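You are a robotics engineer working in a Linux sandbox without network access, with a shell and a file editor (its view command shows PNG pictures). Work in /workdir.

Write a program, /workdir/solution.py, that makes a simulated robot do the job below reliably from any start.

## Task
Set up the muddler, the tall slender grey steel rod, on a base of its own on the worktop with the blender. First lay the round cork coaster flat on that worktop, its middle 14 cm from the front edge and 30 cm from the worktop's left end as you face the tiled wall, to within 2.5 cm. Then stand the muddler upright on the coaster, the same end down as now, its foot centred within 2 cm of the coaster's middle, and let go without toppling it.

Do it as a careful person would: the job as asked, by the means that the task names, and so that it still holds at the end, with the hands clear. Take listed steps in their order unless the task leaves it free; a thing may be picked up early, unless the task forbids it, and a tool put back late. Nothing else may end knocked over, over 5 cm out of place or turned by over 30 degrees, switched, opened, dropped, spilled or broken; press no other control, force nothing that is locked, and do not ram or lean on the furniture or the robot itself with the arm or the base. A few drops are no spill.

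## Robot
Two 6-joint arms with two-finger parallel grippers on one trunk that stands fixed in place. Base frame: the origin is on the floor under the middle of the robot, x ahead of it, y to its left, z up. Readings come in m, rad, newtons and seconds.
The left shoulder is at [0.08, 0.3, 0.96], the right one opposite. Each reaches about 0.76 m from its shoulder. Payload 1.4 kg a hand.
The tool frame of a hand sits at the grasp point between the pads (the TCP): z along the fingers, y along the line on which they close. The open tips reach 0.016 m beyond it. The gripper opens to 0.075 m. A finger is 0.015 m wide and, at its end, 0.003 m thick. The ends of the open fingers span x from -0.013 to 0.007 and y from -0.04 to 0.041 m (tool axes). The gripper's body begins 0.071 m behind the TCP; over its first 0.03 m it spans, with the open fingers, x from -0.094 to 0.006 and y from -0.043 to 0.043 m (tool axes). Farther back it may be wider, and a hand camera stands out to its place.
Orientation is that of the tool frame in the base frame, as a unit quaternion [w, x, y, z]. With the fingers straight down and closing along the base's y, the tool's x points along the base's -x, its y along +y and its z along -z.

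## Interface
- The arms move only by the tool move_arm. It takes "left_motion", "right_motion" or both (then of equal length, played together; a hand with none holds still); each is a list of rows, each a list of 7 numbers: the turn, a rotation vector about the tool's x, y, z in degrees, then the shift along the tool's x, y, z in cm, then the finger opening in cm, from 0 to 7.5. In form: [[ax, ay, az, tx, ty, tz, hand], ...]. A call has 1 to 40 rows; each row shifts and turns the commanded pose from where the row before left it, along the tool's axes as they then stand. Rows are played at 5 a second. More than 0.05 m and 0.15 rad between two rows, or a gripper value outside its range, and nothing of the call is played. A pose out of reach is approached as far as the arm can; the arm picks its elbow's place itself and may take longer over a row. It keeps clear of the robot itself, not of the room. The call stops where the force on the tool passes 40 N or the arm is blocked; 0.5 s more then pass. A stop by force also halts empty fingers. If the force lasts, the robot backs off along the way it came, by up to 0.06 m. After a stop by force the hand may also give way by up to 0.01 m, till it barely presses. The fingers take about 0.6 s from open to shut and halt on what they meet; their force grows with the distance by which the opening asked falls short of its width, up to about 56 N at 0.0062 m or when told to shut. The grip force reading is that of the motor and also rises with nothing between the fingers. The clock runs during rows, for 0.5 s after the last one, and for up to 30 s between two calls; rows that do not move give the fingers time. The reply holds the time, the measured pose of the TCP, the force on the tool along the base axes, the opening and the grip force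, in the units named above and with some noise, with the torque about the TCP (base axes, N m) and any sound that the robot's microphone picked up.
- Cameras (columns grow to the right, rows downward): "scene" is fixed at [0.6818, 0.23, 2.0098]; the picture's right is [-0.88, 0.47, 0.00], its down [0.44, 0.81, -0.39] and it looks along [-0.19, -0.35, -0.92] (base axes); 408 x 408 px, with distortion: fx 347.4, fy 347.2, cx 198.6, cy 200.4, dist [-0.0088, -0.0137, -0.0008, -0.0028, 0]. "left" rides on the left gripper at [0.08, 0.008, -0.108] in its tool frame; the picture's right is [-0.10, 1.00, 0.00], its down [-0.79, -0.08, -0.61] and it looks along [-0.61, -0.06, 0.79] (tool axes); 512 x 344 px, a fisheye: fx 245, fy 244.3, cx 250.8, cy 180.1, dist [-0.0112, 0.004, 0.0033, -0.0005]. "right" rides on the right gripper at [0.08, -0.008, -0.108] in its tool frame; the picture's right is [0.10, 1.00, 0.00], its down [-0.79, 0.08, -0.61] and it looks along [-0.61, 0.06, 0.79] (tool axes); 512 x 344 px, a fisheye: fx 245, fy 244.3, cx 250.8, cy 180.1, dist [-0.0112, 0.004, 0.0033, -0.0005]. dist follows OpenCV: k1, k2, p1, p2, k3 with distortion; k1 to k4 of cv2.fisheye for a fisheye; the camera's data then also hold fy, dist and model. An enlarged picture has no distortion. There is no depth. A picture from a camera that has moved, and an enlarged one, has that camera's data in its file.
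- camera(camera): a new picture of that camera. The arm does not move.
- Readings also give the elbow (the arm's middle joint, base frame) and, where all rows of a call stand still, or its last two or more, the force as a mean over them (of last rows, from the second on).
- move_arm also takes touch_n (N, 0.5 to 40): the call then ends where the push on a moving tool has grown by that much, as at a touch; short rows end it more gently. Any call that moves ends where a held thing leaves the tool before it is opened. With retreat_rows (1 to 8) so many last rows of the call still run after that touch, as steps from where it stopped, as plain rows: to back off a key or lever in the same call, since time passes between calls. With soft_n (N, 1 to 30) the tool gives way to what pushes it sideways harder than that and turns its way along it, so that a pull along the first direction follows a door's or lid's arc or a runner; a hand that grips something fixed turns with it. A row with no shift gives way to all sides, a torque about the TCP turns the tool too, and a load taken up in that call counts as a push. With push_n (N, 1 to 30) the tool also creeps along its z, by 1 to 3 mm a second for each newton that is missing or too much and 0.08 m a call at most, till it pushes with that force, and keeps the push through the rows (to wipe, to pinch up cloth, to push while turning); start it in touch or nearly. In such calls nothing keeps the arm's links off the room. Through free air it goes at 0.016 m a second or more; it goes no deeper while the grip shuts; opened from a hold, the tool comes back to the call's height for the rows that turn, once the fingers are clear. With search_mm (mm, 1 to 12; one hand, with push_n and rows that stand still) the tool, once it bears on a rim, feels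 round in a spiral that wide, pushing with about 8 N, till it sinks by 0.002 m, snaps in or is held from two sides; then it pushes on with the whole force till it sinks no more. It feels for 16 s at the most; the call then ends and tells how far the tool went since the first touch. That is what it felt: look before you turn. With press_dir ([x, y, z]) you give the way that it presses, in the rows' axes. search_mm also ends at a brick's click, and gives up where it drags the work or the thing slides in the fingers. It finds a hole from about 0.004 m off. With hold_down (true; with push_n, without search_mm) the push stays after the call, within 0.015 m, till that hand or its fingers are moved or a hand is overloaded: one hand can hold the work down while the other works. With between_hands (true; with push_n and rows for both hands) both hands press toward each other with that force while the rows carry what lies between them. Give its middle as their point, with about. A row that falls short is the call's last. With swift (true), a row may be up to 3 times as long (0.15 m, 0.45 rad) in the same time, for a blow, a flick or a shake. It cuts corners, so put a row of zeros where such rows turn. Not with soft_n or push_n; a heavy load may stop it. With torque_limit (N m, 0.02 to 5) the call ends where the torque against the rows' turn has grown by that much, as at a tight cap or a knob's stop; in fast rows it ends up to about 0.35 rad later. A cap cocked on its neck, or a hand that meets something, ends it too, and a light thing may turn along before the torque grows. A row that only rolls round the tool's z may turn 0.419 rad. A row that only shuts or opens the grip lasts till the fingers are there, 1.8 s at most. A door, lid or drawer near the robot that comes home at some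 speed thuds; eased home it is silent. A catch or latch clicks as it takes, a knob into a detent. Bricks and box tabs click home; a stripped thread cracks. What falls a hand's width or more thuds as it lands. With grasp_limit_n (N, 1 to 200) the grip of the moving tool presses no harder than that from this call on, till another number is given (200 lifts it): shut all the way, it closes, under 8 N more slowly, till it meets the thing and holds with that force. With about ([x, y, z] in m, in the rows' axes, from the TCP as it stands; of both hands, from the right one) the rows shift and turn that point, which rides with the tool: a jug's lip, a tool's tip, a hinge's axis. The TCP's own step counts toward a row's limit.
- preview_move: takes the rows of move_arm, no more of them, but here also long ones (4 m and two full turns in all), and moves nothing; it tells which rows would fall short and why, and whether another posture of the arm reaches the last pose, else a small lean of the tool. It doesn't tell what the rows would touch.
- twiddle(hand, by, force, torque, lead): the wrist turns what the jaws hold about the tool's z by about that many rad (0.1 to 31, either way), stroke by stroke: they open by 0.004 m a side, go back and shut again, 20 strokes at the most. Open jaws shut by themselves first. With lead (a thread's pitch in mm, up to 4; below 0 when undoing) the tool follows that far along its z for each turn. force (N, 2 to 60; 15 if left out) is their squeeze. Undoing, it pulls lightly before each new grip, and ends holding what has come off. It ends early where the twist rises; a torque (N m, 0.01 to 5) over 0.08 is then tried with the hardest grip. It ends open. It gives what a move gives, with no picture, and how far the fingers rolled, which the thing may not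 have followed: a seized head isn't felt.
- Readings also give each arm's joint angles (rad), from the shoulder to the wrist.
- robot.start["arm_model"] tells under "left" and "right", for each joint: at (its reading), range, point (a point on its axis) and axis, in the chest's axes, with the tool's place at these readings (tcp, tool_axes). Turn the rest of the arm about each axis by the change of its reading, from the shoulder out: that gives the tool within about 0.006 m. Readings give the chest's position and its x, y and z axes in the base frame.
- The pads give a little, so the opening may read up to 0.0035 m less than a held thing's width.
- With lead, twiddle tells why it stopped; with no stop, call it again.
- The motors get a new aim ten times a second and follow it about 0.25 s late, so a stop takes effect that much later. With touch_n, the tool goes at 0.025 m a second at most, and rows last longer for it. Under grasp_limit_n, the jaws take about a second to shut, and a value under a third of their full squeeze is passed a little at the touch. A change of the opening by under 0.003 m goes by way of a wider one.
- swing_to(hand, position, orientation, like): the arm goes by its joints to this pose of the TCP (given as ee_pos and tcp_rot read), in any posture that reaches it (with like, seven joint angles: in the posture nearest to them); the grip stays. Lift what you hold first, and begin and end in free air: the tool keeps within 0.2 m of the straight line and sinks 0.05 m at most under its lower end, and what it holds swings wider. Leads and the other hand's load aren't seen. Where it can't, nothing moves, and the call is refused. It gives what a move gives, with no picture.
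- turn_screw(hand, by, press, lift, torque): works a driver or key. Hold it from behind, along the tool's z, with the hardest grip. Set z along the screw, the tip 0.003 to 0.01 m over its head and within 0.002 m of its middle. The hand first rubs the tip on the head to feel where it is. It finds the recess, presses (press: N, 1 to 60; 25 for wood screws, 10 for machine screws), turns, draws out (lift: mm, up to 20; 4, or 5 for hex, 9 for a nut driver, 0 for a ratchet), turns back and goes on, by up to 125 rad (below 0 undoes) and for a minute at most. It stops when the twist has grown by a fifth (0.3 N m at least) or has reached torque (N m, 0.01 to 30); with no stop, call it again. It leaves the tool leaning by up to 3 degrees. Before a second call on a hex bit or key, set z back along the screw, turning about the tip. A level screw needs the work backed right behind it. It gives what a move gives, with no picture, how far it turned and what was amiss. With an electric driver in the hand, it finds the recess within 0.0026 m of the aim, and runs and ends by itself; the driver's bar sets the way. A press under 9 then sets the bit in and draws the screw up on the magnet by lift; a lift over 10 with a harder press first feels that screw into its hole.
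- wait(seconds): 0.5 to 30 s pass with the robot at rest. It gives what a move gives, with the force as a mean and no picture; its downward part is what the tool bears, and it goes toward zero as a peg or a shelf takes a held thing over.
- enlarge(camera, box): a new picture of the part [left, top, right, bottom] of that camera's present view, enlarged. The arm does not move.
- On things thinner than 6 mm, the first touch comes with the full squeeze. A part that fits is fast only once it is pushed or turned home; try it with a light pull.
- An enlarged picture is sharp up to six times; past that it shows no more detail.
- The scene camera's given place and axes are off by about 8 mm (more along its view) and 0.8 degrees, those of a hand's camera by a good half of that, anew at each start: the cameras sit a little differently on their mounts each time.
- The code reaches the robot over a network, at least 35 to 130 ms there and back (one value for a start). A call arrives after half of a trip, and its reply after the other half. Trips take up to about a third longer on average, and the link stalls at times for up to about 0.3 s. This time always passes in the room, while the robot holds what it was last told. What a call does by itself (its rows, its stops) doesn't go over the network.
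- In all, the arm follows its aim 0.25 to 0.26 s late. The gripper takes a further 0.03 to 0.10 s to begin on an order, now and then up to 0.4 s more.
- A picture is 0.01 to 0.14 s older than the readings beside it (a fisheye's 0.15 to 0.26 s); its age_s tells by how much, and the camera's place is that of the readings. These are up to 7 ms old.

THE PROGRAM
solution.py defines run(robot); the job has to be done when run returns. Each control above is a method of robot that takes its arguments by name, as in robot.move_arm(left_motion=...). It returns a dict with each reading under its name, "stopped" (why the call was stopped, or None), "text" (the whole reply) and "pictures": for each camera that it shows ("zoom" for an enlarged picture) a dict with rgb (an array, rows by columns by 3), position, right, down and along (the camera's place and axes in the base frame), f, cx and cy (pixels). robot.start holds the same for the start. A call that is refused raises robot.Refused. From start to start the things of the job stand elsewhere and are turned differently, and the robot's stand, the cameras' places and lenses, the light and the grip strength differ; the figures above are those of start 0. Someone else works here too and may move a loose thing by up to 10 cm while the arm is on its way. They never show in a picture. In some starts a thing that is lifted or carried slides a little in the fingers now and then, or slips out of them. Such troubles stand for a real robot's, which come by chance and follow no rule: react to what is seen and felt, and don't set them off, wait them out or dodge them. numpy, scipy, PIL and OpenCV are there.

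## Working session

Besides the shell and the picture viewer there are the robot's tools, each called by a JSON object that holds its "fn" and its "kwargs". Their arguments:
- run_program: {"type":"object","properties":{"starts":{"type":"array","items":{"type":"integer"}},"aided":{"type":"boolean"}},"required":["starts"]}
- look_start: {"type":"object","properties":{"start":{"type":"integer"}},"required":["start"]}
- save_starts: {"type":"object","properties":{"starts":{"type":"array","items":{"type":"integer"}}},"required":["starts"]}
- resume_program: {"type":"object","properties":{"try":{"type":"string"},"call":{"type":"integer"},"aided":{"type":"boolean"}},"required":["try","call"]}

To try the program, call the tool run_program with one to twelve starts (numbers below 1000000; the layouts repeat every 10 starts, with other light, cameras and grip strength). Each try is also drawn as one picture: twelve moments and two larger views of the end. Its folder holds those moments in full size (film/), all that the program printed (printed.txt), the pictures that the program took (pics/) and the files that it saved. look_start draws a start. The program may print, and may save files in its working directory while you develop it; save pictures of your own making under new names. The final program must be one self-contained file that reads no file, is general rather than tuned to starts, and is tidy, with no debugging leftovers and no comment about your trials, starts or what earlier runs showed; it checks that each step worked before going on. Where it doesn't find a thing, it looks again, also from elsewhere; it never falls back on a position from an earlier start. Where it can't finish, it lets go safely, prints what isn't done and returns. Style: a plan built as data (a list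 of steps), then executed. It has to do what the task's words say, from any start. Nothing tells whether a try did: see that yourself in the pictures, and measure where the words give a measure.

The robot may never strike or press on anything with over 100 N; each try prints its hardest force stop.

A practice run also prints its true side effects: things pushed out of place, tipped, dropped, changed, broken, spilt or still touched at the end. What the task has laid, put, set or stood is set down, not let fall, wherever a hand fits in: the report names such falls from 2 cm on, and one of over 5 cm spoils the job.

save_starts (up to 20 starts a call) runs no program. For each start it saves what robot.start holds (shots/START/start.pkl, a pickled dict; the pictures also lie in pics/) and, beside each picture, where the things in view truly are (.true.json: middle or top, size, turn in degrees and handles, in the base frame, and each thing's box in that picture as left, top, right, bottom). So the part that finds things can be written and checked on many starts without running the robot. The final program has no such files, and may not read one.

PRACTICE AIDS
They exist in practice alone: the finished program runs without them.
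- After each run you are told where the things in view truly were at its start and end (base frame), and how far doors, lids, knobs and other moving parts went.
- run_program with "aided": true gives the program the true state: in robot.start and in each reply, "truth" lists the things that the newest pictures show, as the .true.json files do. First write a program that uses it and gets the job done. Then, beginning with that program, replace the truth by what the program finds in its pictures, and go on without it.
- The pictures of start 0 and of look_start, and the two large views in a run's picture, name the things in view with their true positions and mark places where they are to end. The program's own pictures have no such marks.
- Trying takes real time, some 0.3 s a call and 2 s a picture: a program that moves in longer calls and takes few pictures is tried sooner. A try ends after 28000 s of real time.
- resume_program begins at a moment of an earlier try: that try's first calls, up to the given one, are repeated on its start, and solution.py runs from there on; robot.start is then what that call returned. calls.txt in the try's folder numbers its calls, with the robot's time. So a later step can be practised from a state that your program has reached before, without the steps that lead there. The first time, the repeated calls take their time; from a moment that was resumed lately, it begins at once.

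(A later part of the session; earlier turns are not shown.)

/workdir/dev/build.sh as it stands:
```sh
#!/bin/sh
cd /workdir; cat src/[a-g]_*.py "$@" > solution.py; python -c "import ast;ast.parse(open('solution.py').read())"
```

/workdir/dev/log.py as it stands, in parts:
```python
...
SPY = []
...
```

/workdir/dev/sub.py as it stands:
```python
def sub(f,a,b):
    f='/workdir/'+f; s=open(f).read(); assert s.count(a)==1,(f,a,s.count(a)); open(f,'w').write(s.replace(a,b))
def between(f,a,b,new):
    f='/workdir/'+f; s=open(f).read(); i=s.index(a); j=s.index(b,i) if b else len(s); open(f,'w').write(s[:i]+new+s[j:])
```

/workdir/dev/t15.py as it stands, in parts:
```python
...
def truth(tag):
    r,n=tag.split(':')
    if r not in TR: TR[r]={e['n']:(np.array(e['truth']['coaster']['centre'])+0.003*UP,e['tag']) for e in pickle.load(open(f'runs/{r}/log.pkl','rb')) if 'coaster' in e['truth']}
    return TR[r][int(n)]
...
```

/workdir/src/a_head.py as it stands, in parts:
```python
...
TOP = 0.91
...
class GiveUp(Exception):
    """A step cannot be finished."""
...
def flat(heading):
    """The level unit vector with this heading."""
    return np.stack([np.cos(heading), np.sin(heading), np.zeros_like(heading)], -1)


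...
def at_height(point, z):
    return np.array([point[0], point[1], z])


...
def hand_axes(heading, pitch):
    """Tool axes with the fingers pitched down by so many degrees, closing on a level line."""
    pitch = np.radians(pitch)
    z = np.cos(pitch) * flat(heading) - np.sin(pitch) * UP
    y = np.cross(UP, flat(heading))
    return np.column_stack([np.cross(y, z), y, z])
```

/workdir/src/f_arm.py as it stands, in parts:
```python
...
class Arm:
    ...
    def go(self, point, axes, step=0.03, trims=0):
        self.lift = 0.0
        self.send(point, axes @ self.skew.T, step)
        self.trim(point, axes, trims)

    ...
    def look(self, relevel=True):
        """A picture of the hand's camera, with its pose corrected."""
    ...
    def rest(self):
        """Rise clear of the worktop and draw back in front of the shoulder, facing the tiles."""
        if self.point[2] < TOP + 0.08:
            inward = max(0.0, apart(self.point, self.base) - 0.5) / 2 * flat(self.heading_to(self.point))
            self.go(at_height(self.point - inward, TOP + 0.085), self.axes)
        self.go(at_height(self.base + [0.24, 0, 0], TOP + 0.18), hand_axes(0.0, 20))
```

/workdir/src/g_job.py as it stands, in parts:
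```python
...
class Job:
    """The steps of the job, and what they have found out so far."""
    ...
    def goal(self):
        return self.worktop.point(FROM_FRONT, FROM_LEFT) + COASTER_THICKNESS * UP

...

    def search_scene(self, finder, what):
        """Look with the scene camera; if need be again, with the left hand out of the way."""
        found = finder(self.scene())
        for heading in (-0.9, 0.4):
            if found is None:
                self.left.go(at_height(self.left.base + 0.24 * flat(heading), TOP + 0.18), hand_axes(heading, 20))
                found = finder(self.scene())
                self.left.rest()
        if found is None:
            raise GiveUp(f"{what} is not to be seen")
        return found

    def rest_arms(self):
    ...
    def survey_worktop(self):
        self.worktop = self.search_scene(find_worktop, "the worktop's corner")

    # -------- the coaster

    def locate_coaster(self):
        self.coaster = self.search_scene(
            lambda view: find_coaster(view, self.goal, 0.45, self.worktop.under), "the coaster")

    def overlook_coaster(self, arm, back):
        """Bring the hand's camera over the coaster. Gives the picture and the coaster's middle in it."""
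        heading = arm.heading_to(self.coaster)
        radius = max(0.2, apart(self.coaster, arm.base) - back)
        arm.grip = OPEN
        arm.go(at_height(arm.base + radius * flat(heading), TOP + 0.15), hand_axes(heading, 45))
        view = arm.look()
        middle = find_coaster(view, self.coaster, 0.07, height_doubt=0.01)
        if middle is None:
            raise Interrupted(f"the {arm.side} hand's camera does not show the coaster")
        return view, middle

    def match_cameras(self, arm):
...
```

View /workdir/runs/023_start100/film.png

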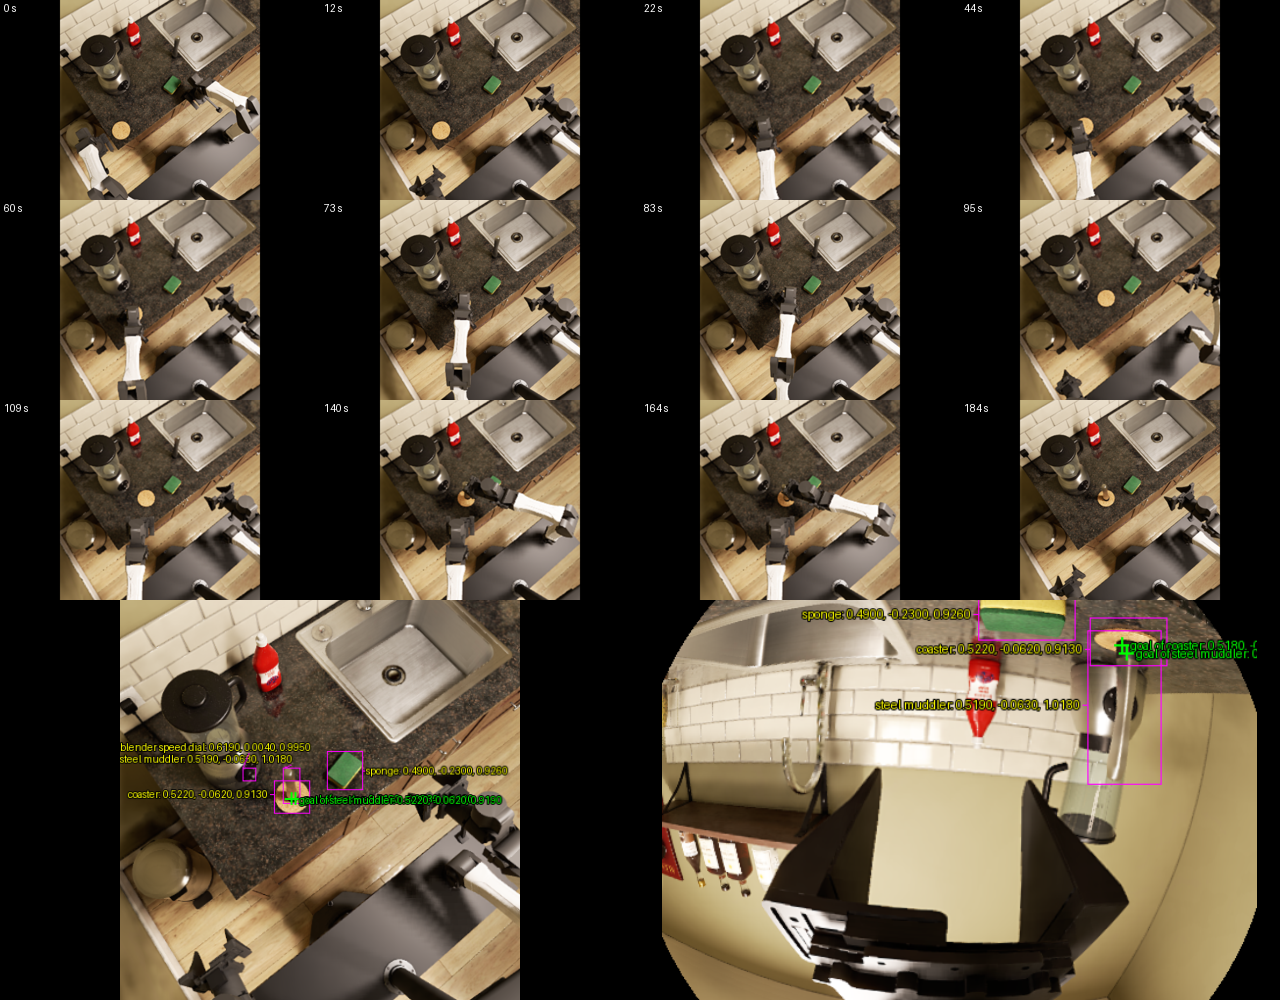

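View /workdir/runs/023_start108/film.png

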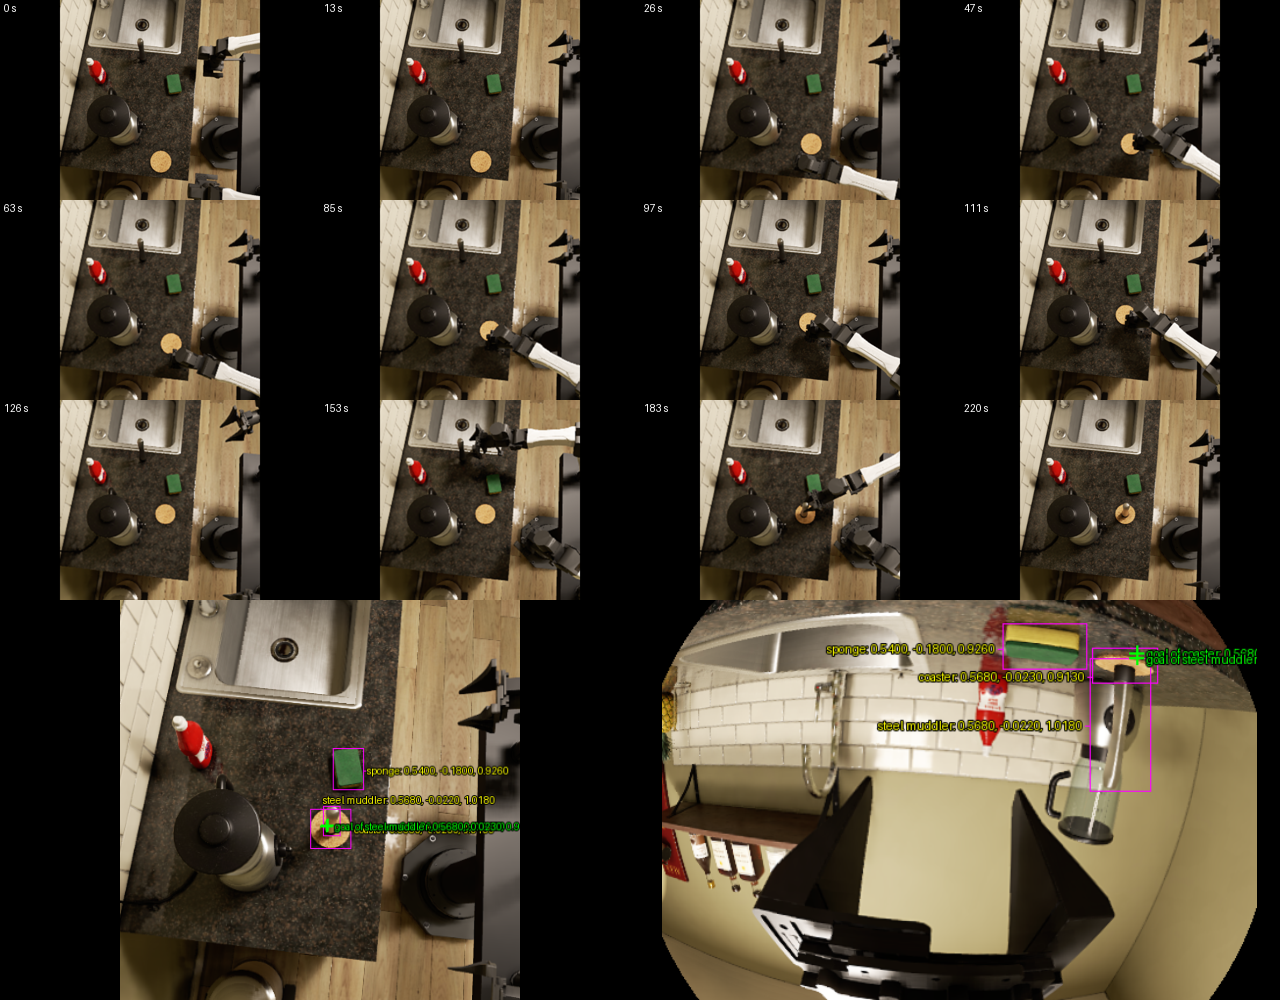

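{"fn": "run_program", "kwargs": {"starts": [1210,2321,3432,4543,5654,6765,7876,8987,9098,10109,77713,88845]}}

```text
start 1210: the program ran to its end; ended at 213 s after 217 calls; force stops 0; side effects: none; picture: runs/024_start1210/film.png
truly, at the start (base frame, m): coaster middle [0.455, 0.157, 0.913], turned -144.0 degrees; steel muddler middle [0.635, -0.365, 1.012], turned 38.0 degrees; sponge middle [0.49, -0.23, 0.926]; blender speed dial middle [0.619, 0.004, 0.995], turned to 0.0 degrees (shut 0.0, open 120.0); blender middle [0.71, 0.02, 0.985], turned -80.0 degrees
truly, at the end (base frame, m): coaster middle [0.516, -0.073, 0.913], turned -167.0 degrees; left back bar worktop top [0.688, -0.073, 0.91], turned -90.0 degrees; steel muddler middle [0.517, -0.074, 1.018], turned 70.0 degrees; sponge middle [0.49, -0.23, 0.926]; blender speed dial middle [0.619, 0.004, 0.995], turned to 0.0 degrees (shut 0.0, open 120.0)
truly, parts that move: blender speed dial turns from 0 (shut) to 120 (open) degrees: 0 at the start, 0 to 0 on the way, 0 at the end; back bar cupboard door turns from 0 (shut) to 94 (open) degrees: 0 at the start, 0 to 0 on the way, 0 at the end; tap spout turns from 0 (shut) to 60 (open) degrees: 0 at the start, 0 to 0 on the way, 0 at the end
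Done: the muddler stands on the coaster.

start 2321: the program ran to its end; ended at 183 s after 203 calls; force stops 0; side effects: none; picture: runs/024_start2321/film.png
truly, at the start (base frame, m): coaster middle [0.448, 0.203, 0.913], turned 39.0 degrees; left back bar worktop top [0.688, 0.027, 0.91], turned -90.0 degrees; steel muddler middle [0.643, -0.172, 1.012], turned -110.0 degrees; sponge middle [0.49, -0.13, 0.926]; blender speed dial middle [0.619, 0.104, 0.995], turned to 0.0 degrees (shut 0.0, open 120.0)
truly, at the end (base frame, m): coaster middle [0.526, 0.03, 0.913], turned 30.0 degrees; left back bar worktop top [0.688, 0.027, 0.91], turned -90.0 degrees; steel muddler middle [0.524, 0.026, 1.018], turned -86.0 degrees; sponge middle [0.49, -0.13, 0.926]; blender speed dial middle [0.619, 0.104, 0.995], turned to 0.0 degrees (shut 0.0, open 120.0)
truly, parts that move: blender speed dial turns from 0 (shut) to 120 (open) degrees: 0 at the start, 0 to 0 on the way, 0 at the end; back bar cupboard door turns from 0 (shut) to 94 (open) degrees: 0 at the start, 0 to 0 on the way, 0 at the end
Done: the muddler stands on the coaster.

start 3432: the program ran to its end; ended at 226 s after 247 calls; force stops 0; side effects: none; picture: runs/024_start3432/film.png
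truly, at the start (base frame, m): coaster middle [0.448, 0.124, 0.913], turned 1.0 degrees; left back bar worktop top [0.688, -0.073, 0.91], turned -90.0 degrees; steel muddler middle [0.615, -0.331, 1.012], turned 26.0 degrees; sponge middle [0.49, -0.23, 0.926]; blender speed dial middle [0.619, 0.004, 0.995], turned to 0.0 degrees (shut 0.0, open 120.0); blender middle [0.71, 0.02, 0.985], turned -80.0 degrees
truly, at the end (base frame, m): coaster middle [0.513, -0.063, 0.913], turned -8.0 degrees; left back bar worktop top [0.688, -0.073, 0.91], turned -90.0 degrees; steel muddler middle [0.51, -0.064, 1.018], turned 55.0 degrees; sponge middle [0.49, -0.23, 0.926]; blender speed dial middle [0.619, 0.004, 0.995], turned to 0.0 degrees (shut 0.0, open 120.0)
truly, parts that move: blender speed dial turns from 0 (shut) to 120 (open) degrees: 0 at the start, 0 to 0 on the way, 0 at the end; back bar cupboard door turns from 0 (shut) to 94 (open) degrees: 0 at the start, 0 to 0 on the way, 0 at the end; tap spout turns from 0 (shut) to 60 (open) degrees: 0 at the start, 0 to 0 on the way, 0 at the end
Looking for the coaster again: the coaster has been moved
Done: the muddler stands on the coaster.

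start 4543: the program ran to its end; ended at 198 s after 225 calls; force stops 0; side effects: none; picture: runs/024_start4543/film.png
truly, at the start (base frame, m): coaster middle [0.377, 0.234, 0.913], turned 180.0 degrees; left back bar worktop top [0.638, -0.023, 0.91], turned -90.0 degrees; steel muddler middle [0.683, -0.154, 1.012], turned 130.0 degrees; sponge middle [0.44, -0.18, 0.926]; blender speed dial middle [0.569, 0.054, 0.995], turned to 0.0 degrees (shut 0.0, open 120.0); blender middle [0.66, 0.07, 0.985], turned -80.0 degrees; blender jug middle [0.664, 0.045, 1.163], turned -80.0 degrees
truly, at the end (base frame, m): coaster middle [0.471, -0.02, 0.913], turned 169.0 degrees; left back bar worktop top [0.638, -0.023, 0.91], turned -90.0 degrees; steel muddler middle [0.47, -0.021, 1.018], turned 151.0 degrees; sponge middle [0.44, -0.18, 0.926]; blender speed dial middle [0.569, 0.054, 0.995], turned to 0.0 degrees (shut 0.0, open 120.0); blender jug middle [0.664, 0.045, 1.163], turned -80.0 degrees; blender middle [0.66, 0.07, 0.985], turned -80.0 degrees
truly, parts that move: blender speed dial turns from 0 (shut) to 120 (open) degrees: 0 at the start, 0 to 0 on the way, 0 at the end; back bar cupboard door turns from 0 (shut) to 94 (open) degrees: 0 at the start, 0 to 0 on the way, 0 at the end
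Done: the muddler stands on the coaster.

start 5654: the program ran to its end; ended at 213 s after 224 calls; force stops 0; side effects: none; picture: runs/024_start5654/film.png
truly, at the start (base frame, m): coaster middle [0.489, 0.075, 0.913], turned 91.0 degrees; left back bar worktop top [0.688, -0.123, 0.91], turned -90.0 degrees; steel muddler middle [0.642, -0.353, 1.012], turned -130.0 degrees; sponge middle [0.49, -0.28, 0.926]; blender speed dial middle [0.619, -0.046, 0.995], turned to 0.0 degrees (shut 0.0, open 120.0); back bar cupboard door middle [0.427, -0.098, 0.515], turned to 0.0 degrees (shut 0.0, open 94.0)
truly, at the end (base frame, m): coaster middle [0.515, -0.116, 0.913], turned 97.0 degrees; left back bar worktop top [0.688, -0.123, 0.91], turned -90.0 degrees; steel muddler middle [0.514, -0.119, 1.018], turned -101.0 degrees; sponge middle [0.49, -0.28, 0.926]; blender speed dial middle [0.619, -0.046, 0.995], turned to 0.0 degrees (shut 0.0, open 120.0)
truly, parts that move: blender speed dial turns from 0 (shut) to 120 (open) degrees: 0 at the start, 0 to 0 on the way, 0 at the end; back bar cupboard door turns from 0 (shut) to 94 (open) degrees: 0 at the start, 0 to 0 on the way, 0 at the end; tap spout turns from 0 (shut) to 60 (open) degrees: 0 at the start, 0 to 0 on the way, 0 at the end
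Looking for the coaster again: the coaster has been moved
Done: the muddler stands on the coaster.

start 6765: the program ran to its end; ended at 203 s after 219 calls; force stops 0; side effects: none; picture: runs/024_start6765/film.png
truly, at the start (base frame, m): coaster middle [0.536, 0.185, 0.913], turned -41.0 degrees; left back bar worktop top [0.738, -0.023, 0.91], turned -90.0 degrees; steel muddler middle [0.707, -0.119, 1.012], turned -36.0 degrees; sponge middle [0.54, -0.18, 0.926]; blender speed dial middle [0.669, 0.054, 0.995], turned to 0.0 degrees (shut 0.0, open 120.0)
truly, at the end (base frame, m): coaster middle [0.571, -0.019, 0.913], turned -58.0 degrees; left back bar worktop top [0.738, -0.023, 0.91], turned -90.0 degrees; steel muddler middle [0.566, -0.018, 1.018], turned -23.0 degrees; sponge middle [0.54, -0.18, 0.926]; blender speed dial middle [0.669, 0.054, 0.995], turned to 0.0 degrees (shut 0.0, open 120.0)
truly, parts that move: blender speed dial turns from 0 (shut) to 120 (open) degrees: 0 at the start, 0 to 0 on the way, 0 at the end; back bar cupboard door turns from 0 (shut) to 94 (open) degrees: 0 at the start, 0 to 0 on the way, 0 at the end
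Done: the muddler stands on the coaster.

start 7876: the program ran to its end; ended at 187 s after 203 calls; force stops 0; side effects: none; picture: runs/024_start7876/film.png
truly, at the start (base frame, m): coaster middle [0.416, 0.167, 0.913], turned 107.0 degrees; left back bar worktop top [0.638, -0.073, 0.91], turned -90.0 degrees; steel muddler middle [0.615, -0.369, 1.012], turned 63.0 degrees; sponge middle [0.44, -0.23, 0.926]; blender speed dial middle [0.569, 0.004, 0.995], turned to 0.0 degrees (shut 0.0, open 120.0)
truly, at the end (base frame, m): coaster middle [0.464, -0.059, 0.913], turned 97.0 degrees; left back bar worktop top [0.638, -0.073, 0.91], turned -90.0 degrees; steel muddler middle [0.464, -0.059, 1.018], turned 104.0 degrees; sponge middle [0.44, -0.23, 0.926]; blender speed dial middle [0.569, 0.004, 0.995], turned to 0.0 degrees (shut 0.0, open 120.0)
truly, parts that move: blender speed dial turns from 0 (shut) to 120 (open) degrees: 0 at the start, 0 to 0 on the way, 0 at the end; back bar cupboard door turns from 0 (shut) to 94 (open) degrees: 0 at the start, 0 to 0 on the way, 0 at the end; tap spout turns from 0 (shut) to 60 (open) degrees: 0 at the start, 0 to 0 on the way, 0 at the end; tap lever turns from 0 (shut) to 40 (open) degrees: 0 at the start, 0 to 0 on the way, 0 at the end
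Looking for the coaster again: the coaster has been moved
Done: the muddler stands on the coaster.

start 8987: the program ran to its end; ended at 168 s after 168 calls; force stops 0; side effects: none; picture: runs/024_start8987/film.png
truly, at the start (base frame, m): coaster middle [0.453, -0.029, 0.913], turned -23.0 degrees; left back bar worktop top [0.688, -0.073, 0.91], turned -90.0 degrees; steel muddler middle [0.675, -0.155, 1.012], turned -126.0 degrees; sponge middle [0.49, -0.23, 0.926]; blender speed dial middle [0.619, 0.004, 0.995], turned to 0.0 degrees (shut 0.0, open 120.0); blender middle [0.71, 0.02, 0.985], turned -80.0 degrees
truly, at the end (base frame, m): coaster middle [0.516, -0.08, 0.913], turned -28.0 degrees; left back bar worktop top [0.688, -0.073, 0.91], turned -90.0 degrees; steel muddler middle [0.513, -0.078, 1.018], turned -115.0 degrees; sponge middle [0.49, -0.23, 0.926]; blender speed dial middle [0.619, 0.004, 0.995], turned to 0.0 degrees (shut 0.0, open 120.0)
truly, parts that move: blender speed dial turns from 0 (shut) to 120 (open) degrees: 0 at the start, 0 to 0 on the way, 0 at the end; back bar cupboard door turns from 0 (shut) to 94 (open) degrees: 0 at the start, 0 to 0 on the way, 0 at the end
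Done: the muddler stands on the coaster.

start 9098: the program ran to its end; ended at 208 s after 218 calls; force stops 0; side effects: none; picture: runs/024_start9098/film.png
truly, at the start (base frame, m): coaster middle [0.565, 0.207, 0.913], turned 100.0 degrees; left back bar worktop top [0.738, -0.023, 0.91], turned -90.0 degrees; steel muddler middle [0.716, -0.307, 1.012], turned 160.0 degrees; sponge middle [0.54, -0.18, 0.926]
truly, at the end (base frame, m): coaster middle [0.566, -0.011, 0.913], turned 86.0 degrees; left back bar worktop top [0.738, -0.023, 0.91], turned -90.0 degrees; steel muddler middle [0.565, -0.009, 1.018], turned -171.0 degrees; sponge middle [0.54, -0.18, 0.926]
truly, parts that move: blender speed dial turns from 0 (shut) to 120 (open) degrees: 0 at the start, 0 to 0 on the way, 0 at the end; back bar cupboard door turns from 0 (shut) to 94 (open) degrees: 0 at the start, 0 to 0 on the way, 0 at the end; tap spout turns from 0 (shut) to 60 (open) degrees: 0 at the start, 0 to 0 on the way, 0 at the end
Done: the muddler stands on the coaster.

start 10109: the program ran to its end; ended at 155 s after 150 calls; force stops 0; side effects: none; picture: runs/024_start10109/film.png
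truly, at the start (base frame, m): coaster middle [0.489, 0.008, 0.913], turned 151.0 degrees; left back bar worktop top [0.688, -0.073, 0.91], turned -90.0 degrees; steel muddler middle [0.623, -0.263, 1.012], turned 103.0 degrees; sponge middle [0.49, -0.23, 0.926]; blender speed dial middle [0.619, 0.004, 0.995], turned to 0.0 degrees (shut 0.0, open 120.0); blender middle [0.71, 0.02, 0.985], turned -80.0 degrees
truly, at the end (base frame, m): coaster middle [0.515, -0.061, 0.913], turned 153.0 degrees; left back bar worktop top [0.688, -0.073, 0.91], turned -90.0 degrees; steel muddler middle [0.52, -0.061, 1.018], turned 126.0 degrees; sponge middle [0.49, -0.23, 0.926]; blender speed dial middle [0.619, 0.004, 0.995], turned to 0.0 degrees (shut 0.0, open 120.0)
truly, parts that move: blender speed dial turns from 0 (shut) to 120 (open) degrees: 0 at the start, 0 to 0 on the way, 0 at the end; back bar cupboard door turns from 0 (shut) to 94 (open) degrees: 0 at the start, 0 to 0 on the way, 0 at the end
Done: the muddler stands on the coaster.

start 77713: the program ran to its end; ended at 210 s after 224 calls; force stops 0; side effects: none; picture: runs/024_start77713/film.png
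truly, at the start (base frame, m): coaster middle [0.377, 0.234, 0.913], turned 180.0 degrees; left back bar worktop top [0.638, -0.023, 0.91], turned -90.0 degrees; steel muddler middle [0.683, -0.154, 1.012], turned 130.0 degrees; blender speed dial middle [0.569, 0.054, 0.995], turned to 0.0 degrees (shut 0.0, open 120.0); sponge middle [0.44, -0.18, 0.926]; blender middle [0.66, 0.07, 0.985], turned -80.0 degrees; blender jug middle [0.664, 0.045, 1.163], turned -80.0 degrees
truly, at the end (base frame, m): coaster middle [0.469, -0.02, 0.913], turned 166.0 degrees; left back bar worktop top [0.638, -0.023, 0.91], turned -90.0 degrees; steel muddler middle [0.471, -0.018, 1.018], turned 153.0 degrees; sponge middle [0.44, -0.18, 0.926]; blender speed dial middle [0.569, 0.054, 0.995], turned to 0.0 degrees (shut 0.0, open 120.0); blender jug middle [0.664, 0.045, 1.163], turned -80.0 degrees; blender middle [0.66, 0.07, 0.985], turned -80.0 degrees
truly, parts that move: blender speed dial turns from 0 (shut) to 120 (open) degrees: 0 at the start, 0 to 0 on the way, 0 at the end; back bar cupboard door turns from 0 (shut) to 94 (open) degrees: 0 at the start, 0 to 0 on the way, 0 at the end
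Looking for the coaster again: the coaster has been moved
Done: the muddler stands on the coaster.

start 88845: the program ran to its end; ended at 199 s after 213 calls; force stops 0; side effects: none; picture: runs/024_start88845/film.png
truly, at the start (base frame, m): coaster middle [0.536, 0.185, 0.913], turned -41.0 degrees; left back bar worktop top [0.738, -0.023, 0.91], turned -90.0 degrees; steel muddler middle [0.707, -0.119, 1.012], turned -36.0 degrees; sponge middle [0.54, -0.18, 0.926]; blender speed dial middle [0.669, 0.054, 0.995], turned to 0.0 degrees (shut 0.0, open 120.0)
truly, at the end (base frame, m): coaster middle [0.566, -0.017, 0.913], turned -52.0 degrees; left back bar worktop top [0.738, -0.023, 0.91], turned -90.0 degrees; steel muddler middle [0.564, -0.021, 1.018], turned -23.0 degrees; sponge middle [0.54, -0.18, 0.926]; blender speed dial middle [0.669, 0.054, 0.995], turned to 0.0 degrees (shut 0.0, open 120.0)
truly, parts that move: blender speed dial turns from 0 (shut) to 120 (open) degrees: 0 at the start, 0 to 0 on the way, 0 at the end; back bar cupboard door turns from 0 (shut) to 94 (open) degrees: 0 at the start, 0 to 0 on the way, 0 at the end
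Looking for the coaster again: the coaster has been moved
Done: the muddler stands on the coaster.
```

```bash
cd /workdir && python - <<'EOF'
exec(open('dev/sub.py').read())
sub('src/g_job.py','def search_scene(self, finder, what):','def search_scene(self, finder):')
sub('src/g_job.py','''        if found is None:
            raise GiveUp(f"{what} is not to be seen")
        return found
''','''        return found
''')
sub('src/g_job.py','''        self.worktop = self.search_scene(find_worktop, "the worktop's corner")
''','''        self.worktop = self.search_scene(find_worktop)
        if self.worktop is None:
            raise GiveUp("the worktop's corner is not to be seen")
''')
sub('src/g_job.py','''    def locate_coaster(self):
        self.coaster = self.search_scene(
            lambda view: find_coaster(view, self.goal, 0.45, self.worktop.under), "the coaster")
''','''    def locate_coaster(self):
        """Look with the scene camera and, if that does not show the coaster, with the hands' cameras."""
        def finder(view, height_doubt=1e-4):
            return find_coaster(view, self.goal, 0.45, self.worktop.under, height_doubt)

        found = self.search_scene(finder)
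        for arm, heading in ((self.left, 0.0), (self.left, -0.6), (self.right, 0.6)):
            if found is None:
                arm.go(at_height(arm.base + 0.22 * flat(heading), TOP + 0.16), hand_axes(heading, 45))
                middle = finder(arm.look(), height_doubt=0.01)
                found = None if middle is None else at_height(middle - arm.offset, self.goal[2])
                arm.rest()
        if found is None:
            raise GiveUp("the coaster is not to be seen")
        self.coaster = found
''')
EOF
cat > dev/blind.py <<'EOF'

# ---- development only: the scene camera does not show the coaster till a stroke has been made
_find = find_coaster
BLIND = [True]
def find_coaster(view, near, reach, *a, **k):
    if not view.fisheye and reach > 0.4 and BLIND[0]: return None
    m = _find(view, near, reach, *a, **k)
    if view.fisheye and reach > 0.4:
        c = SPY[0].truth.get('coaster'); print('hand search', m, c and c['centre'])
    return m
_slide2 = Job.slide
def slide2(self, s):
    _slide2(self, s); BLIND[0] = False
Job.slide = slide2
EOF
dev/build.sh dev/log.py dev/blind.py
```

```text
(no output)
```

{"fn": "run_program", "kwargs": {"starts": [53,8,7,4], "aided": true}}

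```text
start 53: the program ran to its end; ended at 234 s after 249 calls; force stops 0; side effects: none; picture: runs/025_start53/film.png
truly, at the start (base frame, m): coaster middle [0.377, 0.234, 0.913], turned 180.0 degrees; left back bar worktop top [0.638, -0.023, 0.91], turned -90.0 degrees; steel muddler middle [0.683, -0.154, 1.012], turned 130.0 degrees; sponge middle [0.44, -0.18, 0.926]; blender speed dial middle [0.569, 0.054, 0.995], turned to 0.0 degrees (shut 0.0, open 120.0); blender middle [0.66, 0.07, 0.985], turned -80.0 degrees; blender jug middle [0.664, 0.045, 1.163], turned -80.0 degrees
truly, at the end (base frame, m): coaster middle [0.472, -0.022, 0.913], turned -177.0 degrees; left back bar worktop top [0.638, -0.023, 0.91], turned -90.0 degrees; steel muddler middle [0.475, -0.019, 1.018], turned 154.0 degrees; sponge middle [0.44, -0.18, 0.926]; blender speed dial middle [0.569, 0.054, 0.995], turned to 0.0 degrees (shut 0.0, open 120.0); blender jug middle [0.664, 0.045, 1.163], turned -80.0 degrees; blender middle [0.66, 0.07, 0.985], turned -80.0 degrees
truly, parts that move: blender speed dial turns from 0 (shut) to 120 (open) degrees: 0 at the start, 0 to 0 on the way, 0 at the end; back bar cupboard door turns from 0 (shut) to 94 (open) degrees: 0 at the start, 0 to 0 on the way, 0 at the end
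hand search [0.3715 0.2384 0.9235] [0.377, 0.234, 0.913]
hand search [0.3716 0.2377 0.9232] [0.377, 0.234, 0.913]
STROKE left h=20 shift=[  97. -250.]
Looking for the coaster again: the coaster has been moved
hand search [0.4066 0.1906 0.922 ] [0.409, 0.188, 0.913]
hand search [0.4069 0.1917 0.9215] [0.409, 0.188, 0.913]
STROKE left h=15 shift=[  56. -208.]
foot [5. 4.] true [4. 1.] tilt 1
lean -1.1
foot [5. 3.] true [3. 3.] tilt 0
foot [5. 3.] true [3. 3.] tilt 0
Done: the muddler stands on the coaster.

start 8: the program ran to its end; ended at 303 s after 323 calls; force stops 0; side effects: none; picture: runs/025_start8/film.png
truly, at the start (base frame, m): coaster middle [0.565, 0.207, 0.913], turned 100.0 degrees; left back bar worktop top [0.738, -0.023, 0.91], turned -90.0 degrees; steel muddler middle [0.716, -0.307, 1.012], turned 160.0 degrees; sponge middle [0.54, -0.18, 0.926]
truly, at the end (base frame, m): coaster middle [0.575, -0.024, 0.913], turned 90.0 degrees; left back bar worktop top [0.738, -0.023, 0.91], turned -90.0 degrees; steel muddler middle [0.569, -0.024, 1.018], turned -171.0 degrees; sponge middle [0.54, -0.18, 0.926]
truly, parts that move: blender speed dial turns from 0 (shut) to 120 (open) degrees: 0 at the start, 0 to 0 on the way, 0 at the end; back bar cupboard door turns from 0 (shut) to 94 (open) degrees: 0 at the start, 0 to 0 on the way, 0 at the end; tap spout turns from 0 (shut) to 60 (open) degrees: 0 at the start, 0 to 0 on the way, 0 at the end
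hand search [0.574  0.2078 0.9173] [0.565, 0.207, 0.913]
hand search [0.5742 0.206  0.9148] [0.565, 0.207, 0.913]
STROKE left h=-5 shift=[ -15. -227.]
STROKE right h=40 shift=[ 32. -30.]
STROKE right h=25 shift=[-8. 18.]
foot [9. 8.] true [5. 7.] tilt 2
lean -2.6
foot [-4.  1.] true [-4.  1.] tilt 1
lean 0.3
foot [-5. -0.] true [-6.  0.] tilt 0
foot [-5.  1.] true [-6.  0.] tilt 0
Done: the muddler stands on the coaster.

start 7: the program ran to its end; ended at 192 s after 189 calls; force stops 0; side effects: none; picture: runs/025_start7/film.png
truly, at the start (base frame, m): coaster middle [0.453, -0.029, 0.913], turned -23.0 degrees; left back bar worktop top [0.688, -0.073, 0.91], turned -90.0 degrees; steel muddler middle [0.675, -0.155, 1.012], turned -126.0 degrees; sponge middle [0.49, -0.23, 0.926]; blender speed dial middle [0.619, 0.004, 0.995], turned to 0.0 degrees (shut 0.0, open 120.0); blender middle [0.71, 0.02, 0.985], turned -80.0 degrees
truly, at the end (base frame, m): coaster middle [0.518, -0.07, 0.913], turned -23.0 degrees; left back bar worktop top [0.688, -0.073, 0.91], turned -90.0 degrees; steel muddler middle [0.519, -0.07, 1.018], turned -113.0 degrees; sponge middle [0.49, -0.23, 0.926]; blender speed dial middle [0.619, 0.004, 0.995], turned to 0.0 degrees (shut 0.0, open 120.0)
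truly, parts that move: blender speed dial turns from 0 (shut) to 120 (open) degrees: 0 at the start, 0 to 0 on the way, 0 at the end; back bar cupboard door turns from 0 (shut) to 94 (open) degrees: 0 at the start, 0 to 0 on the way, 0 at the end
hand search [ 0.4617 -0.0321  0.9149] [0.453, -0.029, 0.913]
hand search [ 0.4599 -0.0328  0.9149] [0.453, -0.029, 0.913]
STROKE right h=40 shift=[ 59. -43.]
foot [9. 8.] true [5. 6.] tilt 2
lean -2.0
foot [1. 2.] true [1. 1.] tilt 1
lean 0.0
foot [1. 2.] true [1. 0.] tilt 0
foot [3. 2.] true [1. 0.] tilt 0
Done: the muddler stands on the coaster.

start 4: the program ran to its end; ended at 242 s after 250 calls; force stops 0; side effects: none; picture: runs/025_start4/film.png
truly, at the start (base frame, m): coaster middle [0.489, 0.075, 0.913], turned 91.0 degrees; left back bar worktop top [0.688, -0.123, 0.91], turned -90.0 degrees; steel muddler middle [0.642, -0.353, 1.012], turned -130.0 degrees; sponge middle [0.49, -0.28, 0.926]; blender speed dial middle [0.619, -0.046, 0.995], turned to 0.0 degrees (shut 0.0, open 120.0); back bar cupboard door middle [0.427, -0.098, 0.515], turned to 0.0 degrees (shut 0.0, open 94.0)
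truly, at the end (base frame, m): coaster middle [0.524, -0.117, 0.913], turned 89.0 degrees; left back bar worktop top [0.688, -0.123, 0.91], turned -90.0 degrees; steel muddler middle [0.53, -0.12, 1.018], turned -106.0 degrees; sponge middle [0.49, -0.28, 0.926]; blender speed dial middle [0.619, -0.046, 0.995], turned to 0.0 degrees (shut 0.0, open 120.0)
truly, parts that move: blender speed dial turns from 0 (shut) to 120 (open) degrees: 0 at the start, 0 to 0 on the way, 0 at the end; back bar cupboard door turns from 0 (shut) to 94 (open) degrees: 0 at the start, 0 to 0 on the way, 0 at the end; tap spout turns from 0 (shut) to 60 (open) degrees: 0 at the start, 0 to 0 on the way, 0 at the end
hand search [0.4937 0.0755 0.9195] [0.489, 0.075, 0.913]
hand search [0.4927 0.0754 0.9178] [0.489, 0.075, 0.913]
STROKE left h=-10 shift=[  29. -191.]
STROKE right h=25 shift=[  6. -12.]
foot [ 6. -1.] true [ 3. -4.] tilt 2
lean -2.3
foot [ 6. -1.] true [ 6. -3.] tilt 0
foot [ 8. -2.] true [ 6. -3.] tilt 0
Done: the muddler stands on the coaster.
```

```bash
cd /workdir && dev/build.sh && awk 'length>120{print FILENAME": "FNR": "length}' solution.py; grep -n -i -E "truth|open\(|pickle|trial|debug|development" solution.py; cp solution.py dev/final_v2.py; diff dev/final_v1.py solution.py
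```

```text
729c729
<     def search_scene(self, finder, what):
---
>     def search_scene(self, finder):
737,738d736
<         if found is None:
<             raise GiveUp(f"{what} is not to be seen")
751c749,751
<         self.worktop = self.search_scene(find_worktop, "the worktop's corner")
---
>         self.worktop = self.search_scene(find_worktop)
>         if self.worktop is None:
>             raise GiveUp("the worktop's corner is not to be seen")
756,757c756,769
<         self.coaster = self.search_scene(
<             lambda view: find_coaster(view, self.goal, 0.45, self.worktop.under), "the coaster")
---
>         """Look with the scene camera and, if that does not show the coaster, with the hands' cameras."""
>         def finder(view, height_doubt=1e-4):
>             return find_coaster(view, self.goal, 0.45, self.worktop.under, height_doubt)
> 
>         found = self.search_scene(finder)
>         for arm, heading in ((self.left, 0.0), (self.left, -0.6), (self.right, 0.6)):
>             if found is None:
>                 arm.go(at_height(arm.base + 0.22 * flat(heading), TOP + 0.16), hand_axes(heading, 45))
>                 middle = finder(arm.look(), height_doubt=0.01)
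>                 found = None if middle is None else at_height(middle - arm.offset, self.goal[2])
>                 arm.rest()
>         if found is None:
>             raise GiveUp("the coaster is not to be seen")
>         self.coaster = found
```

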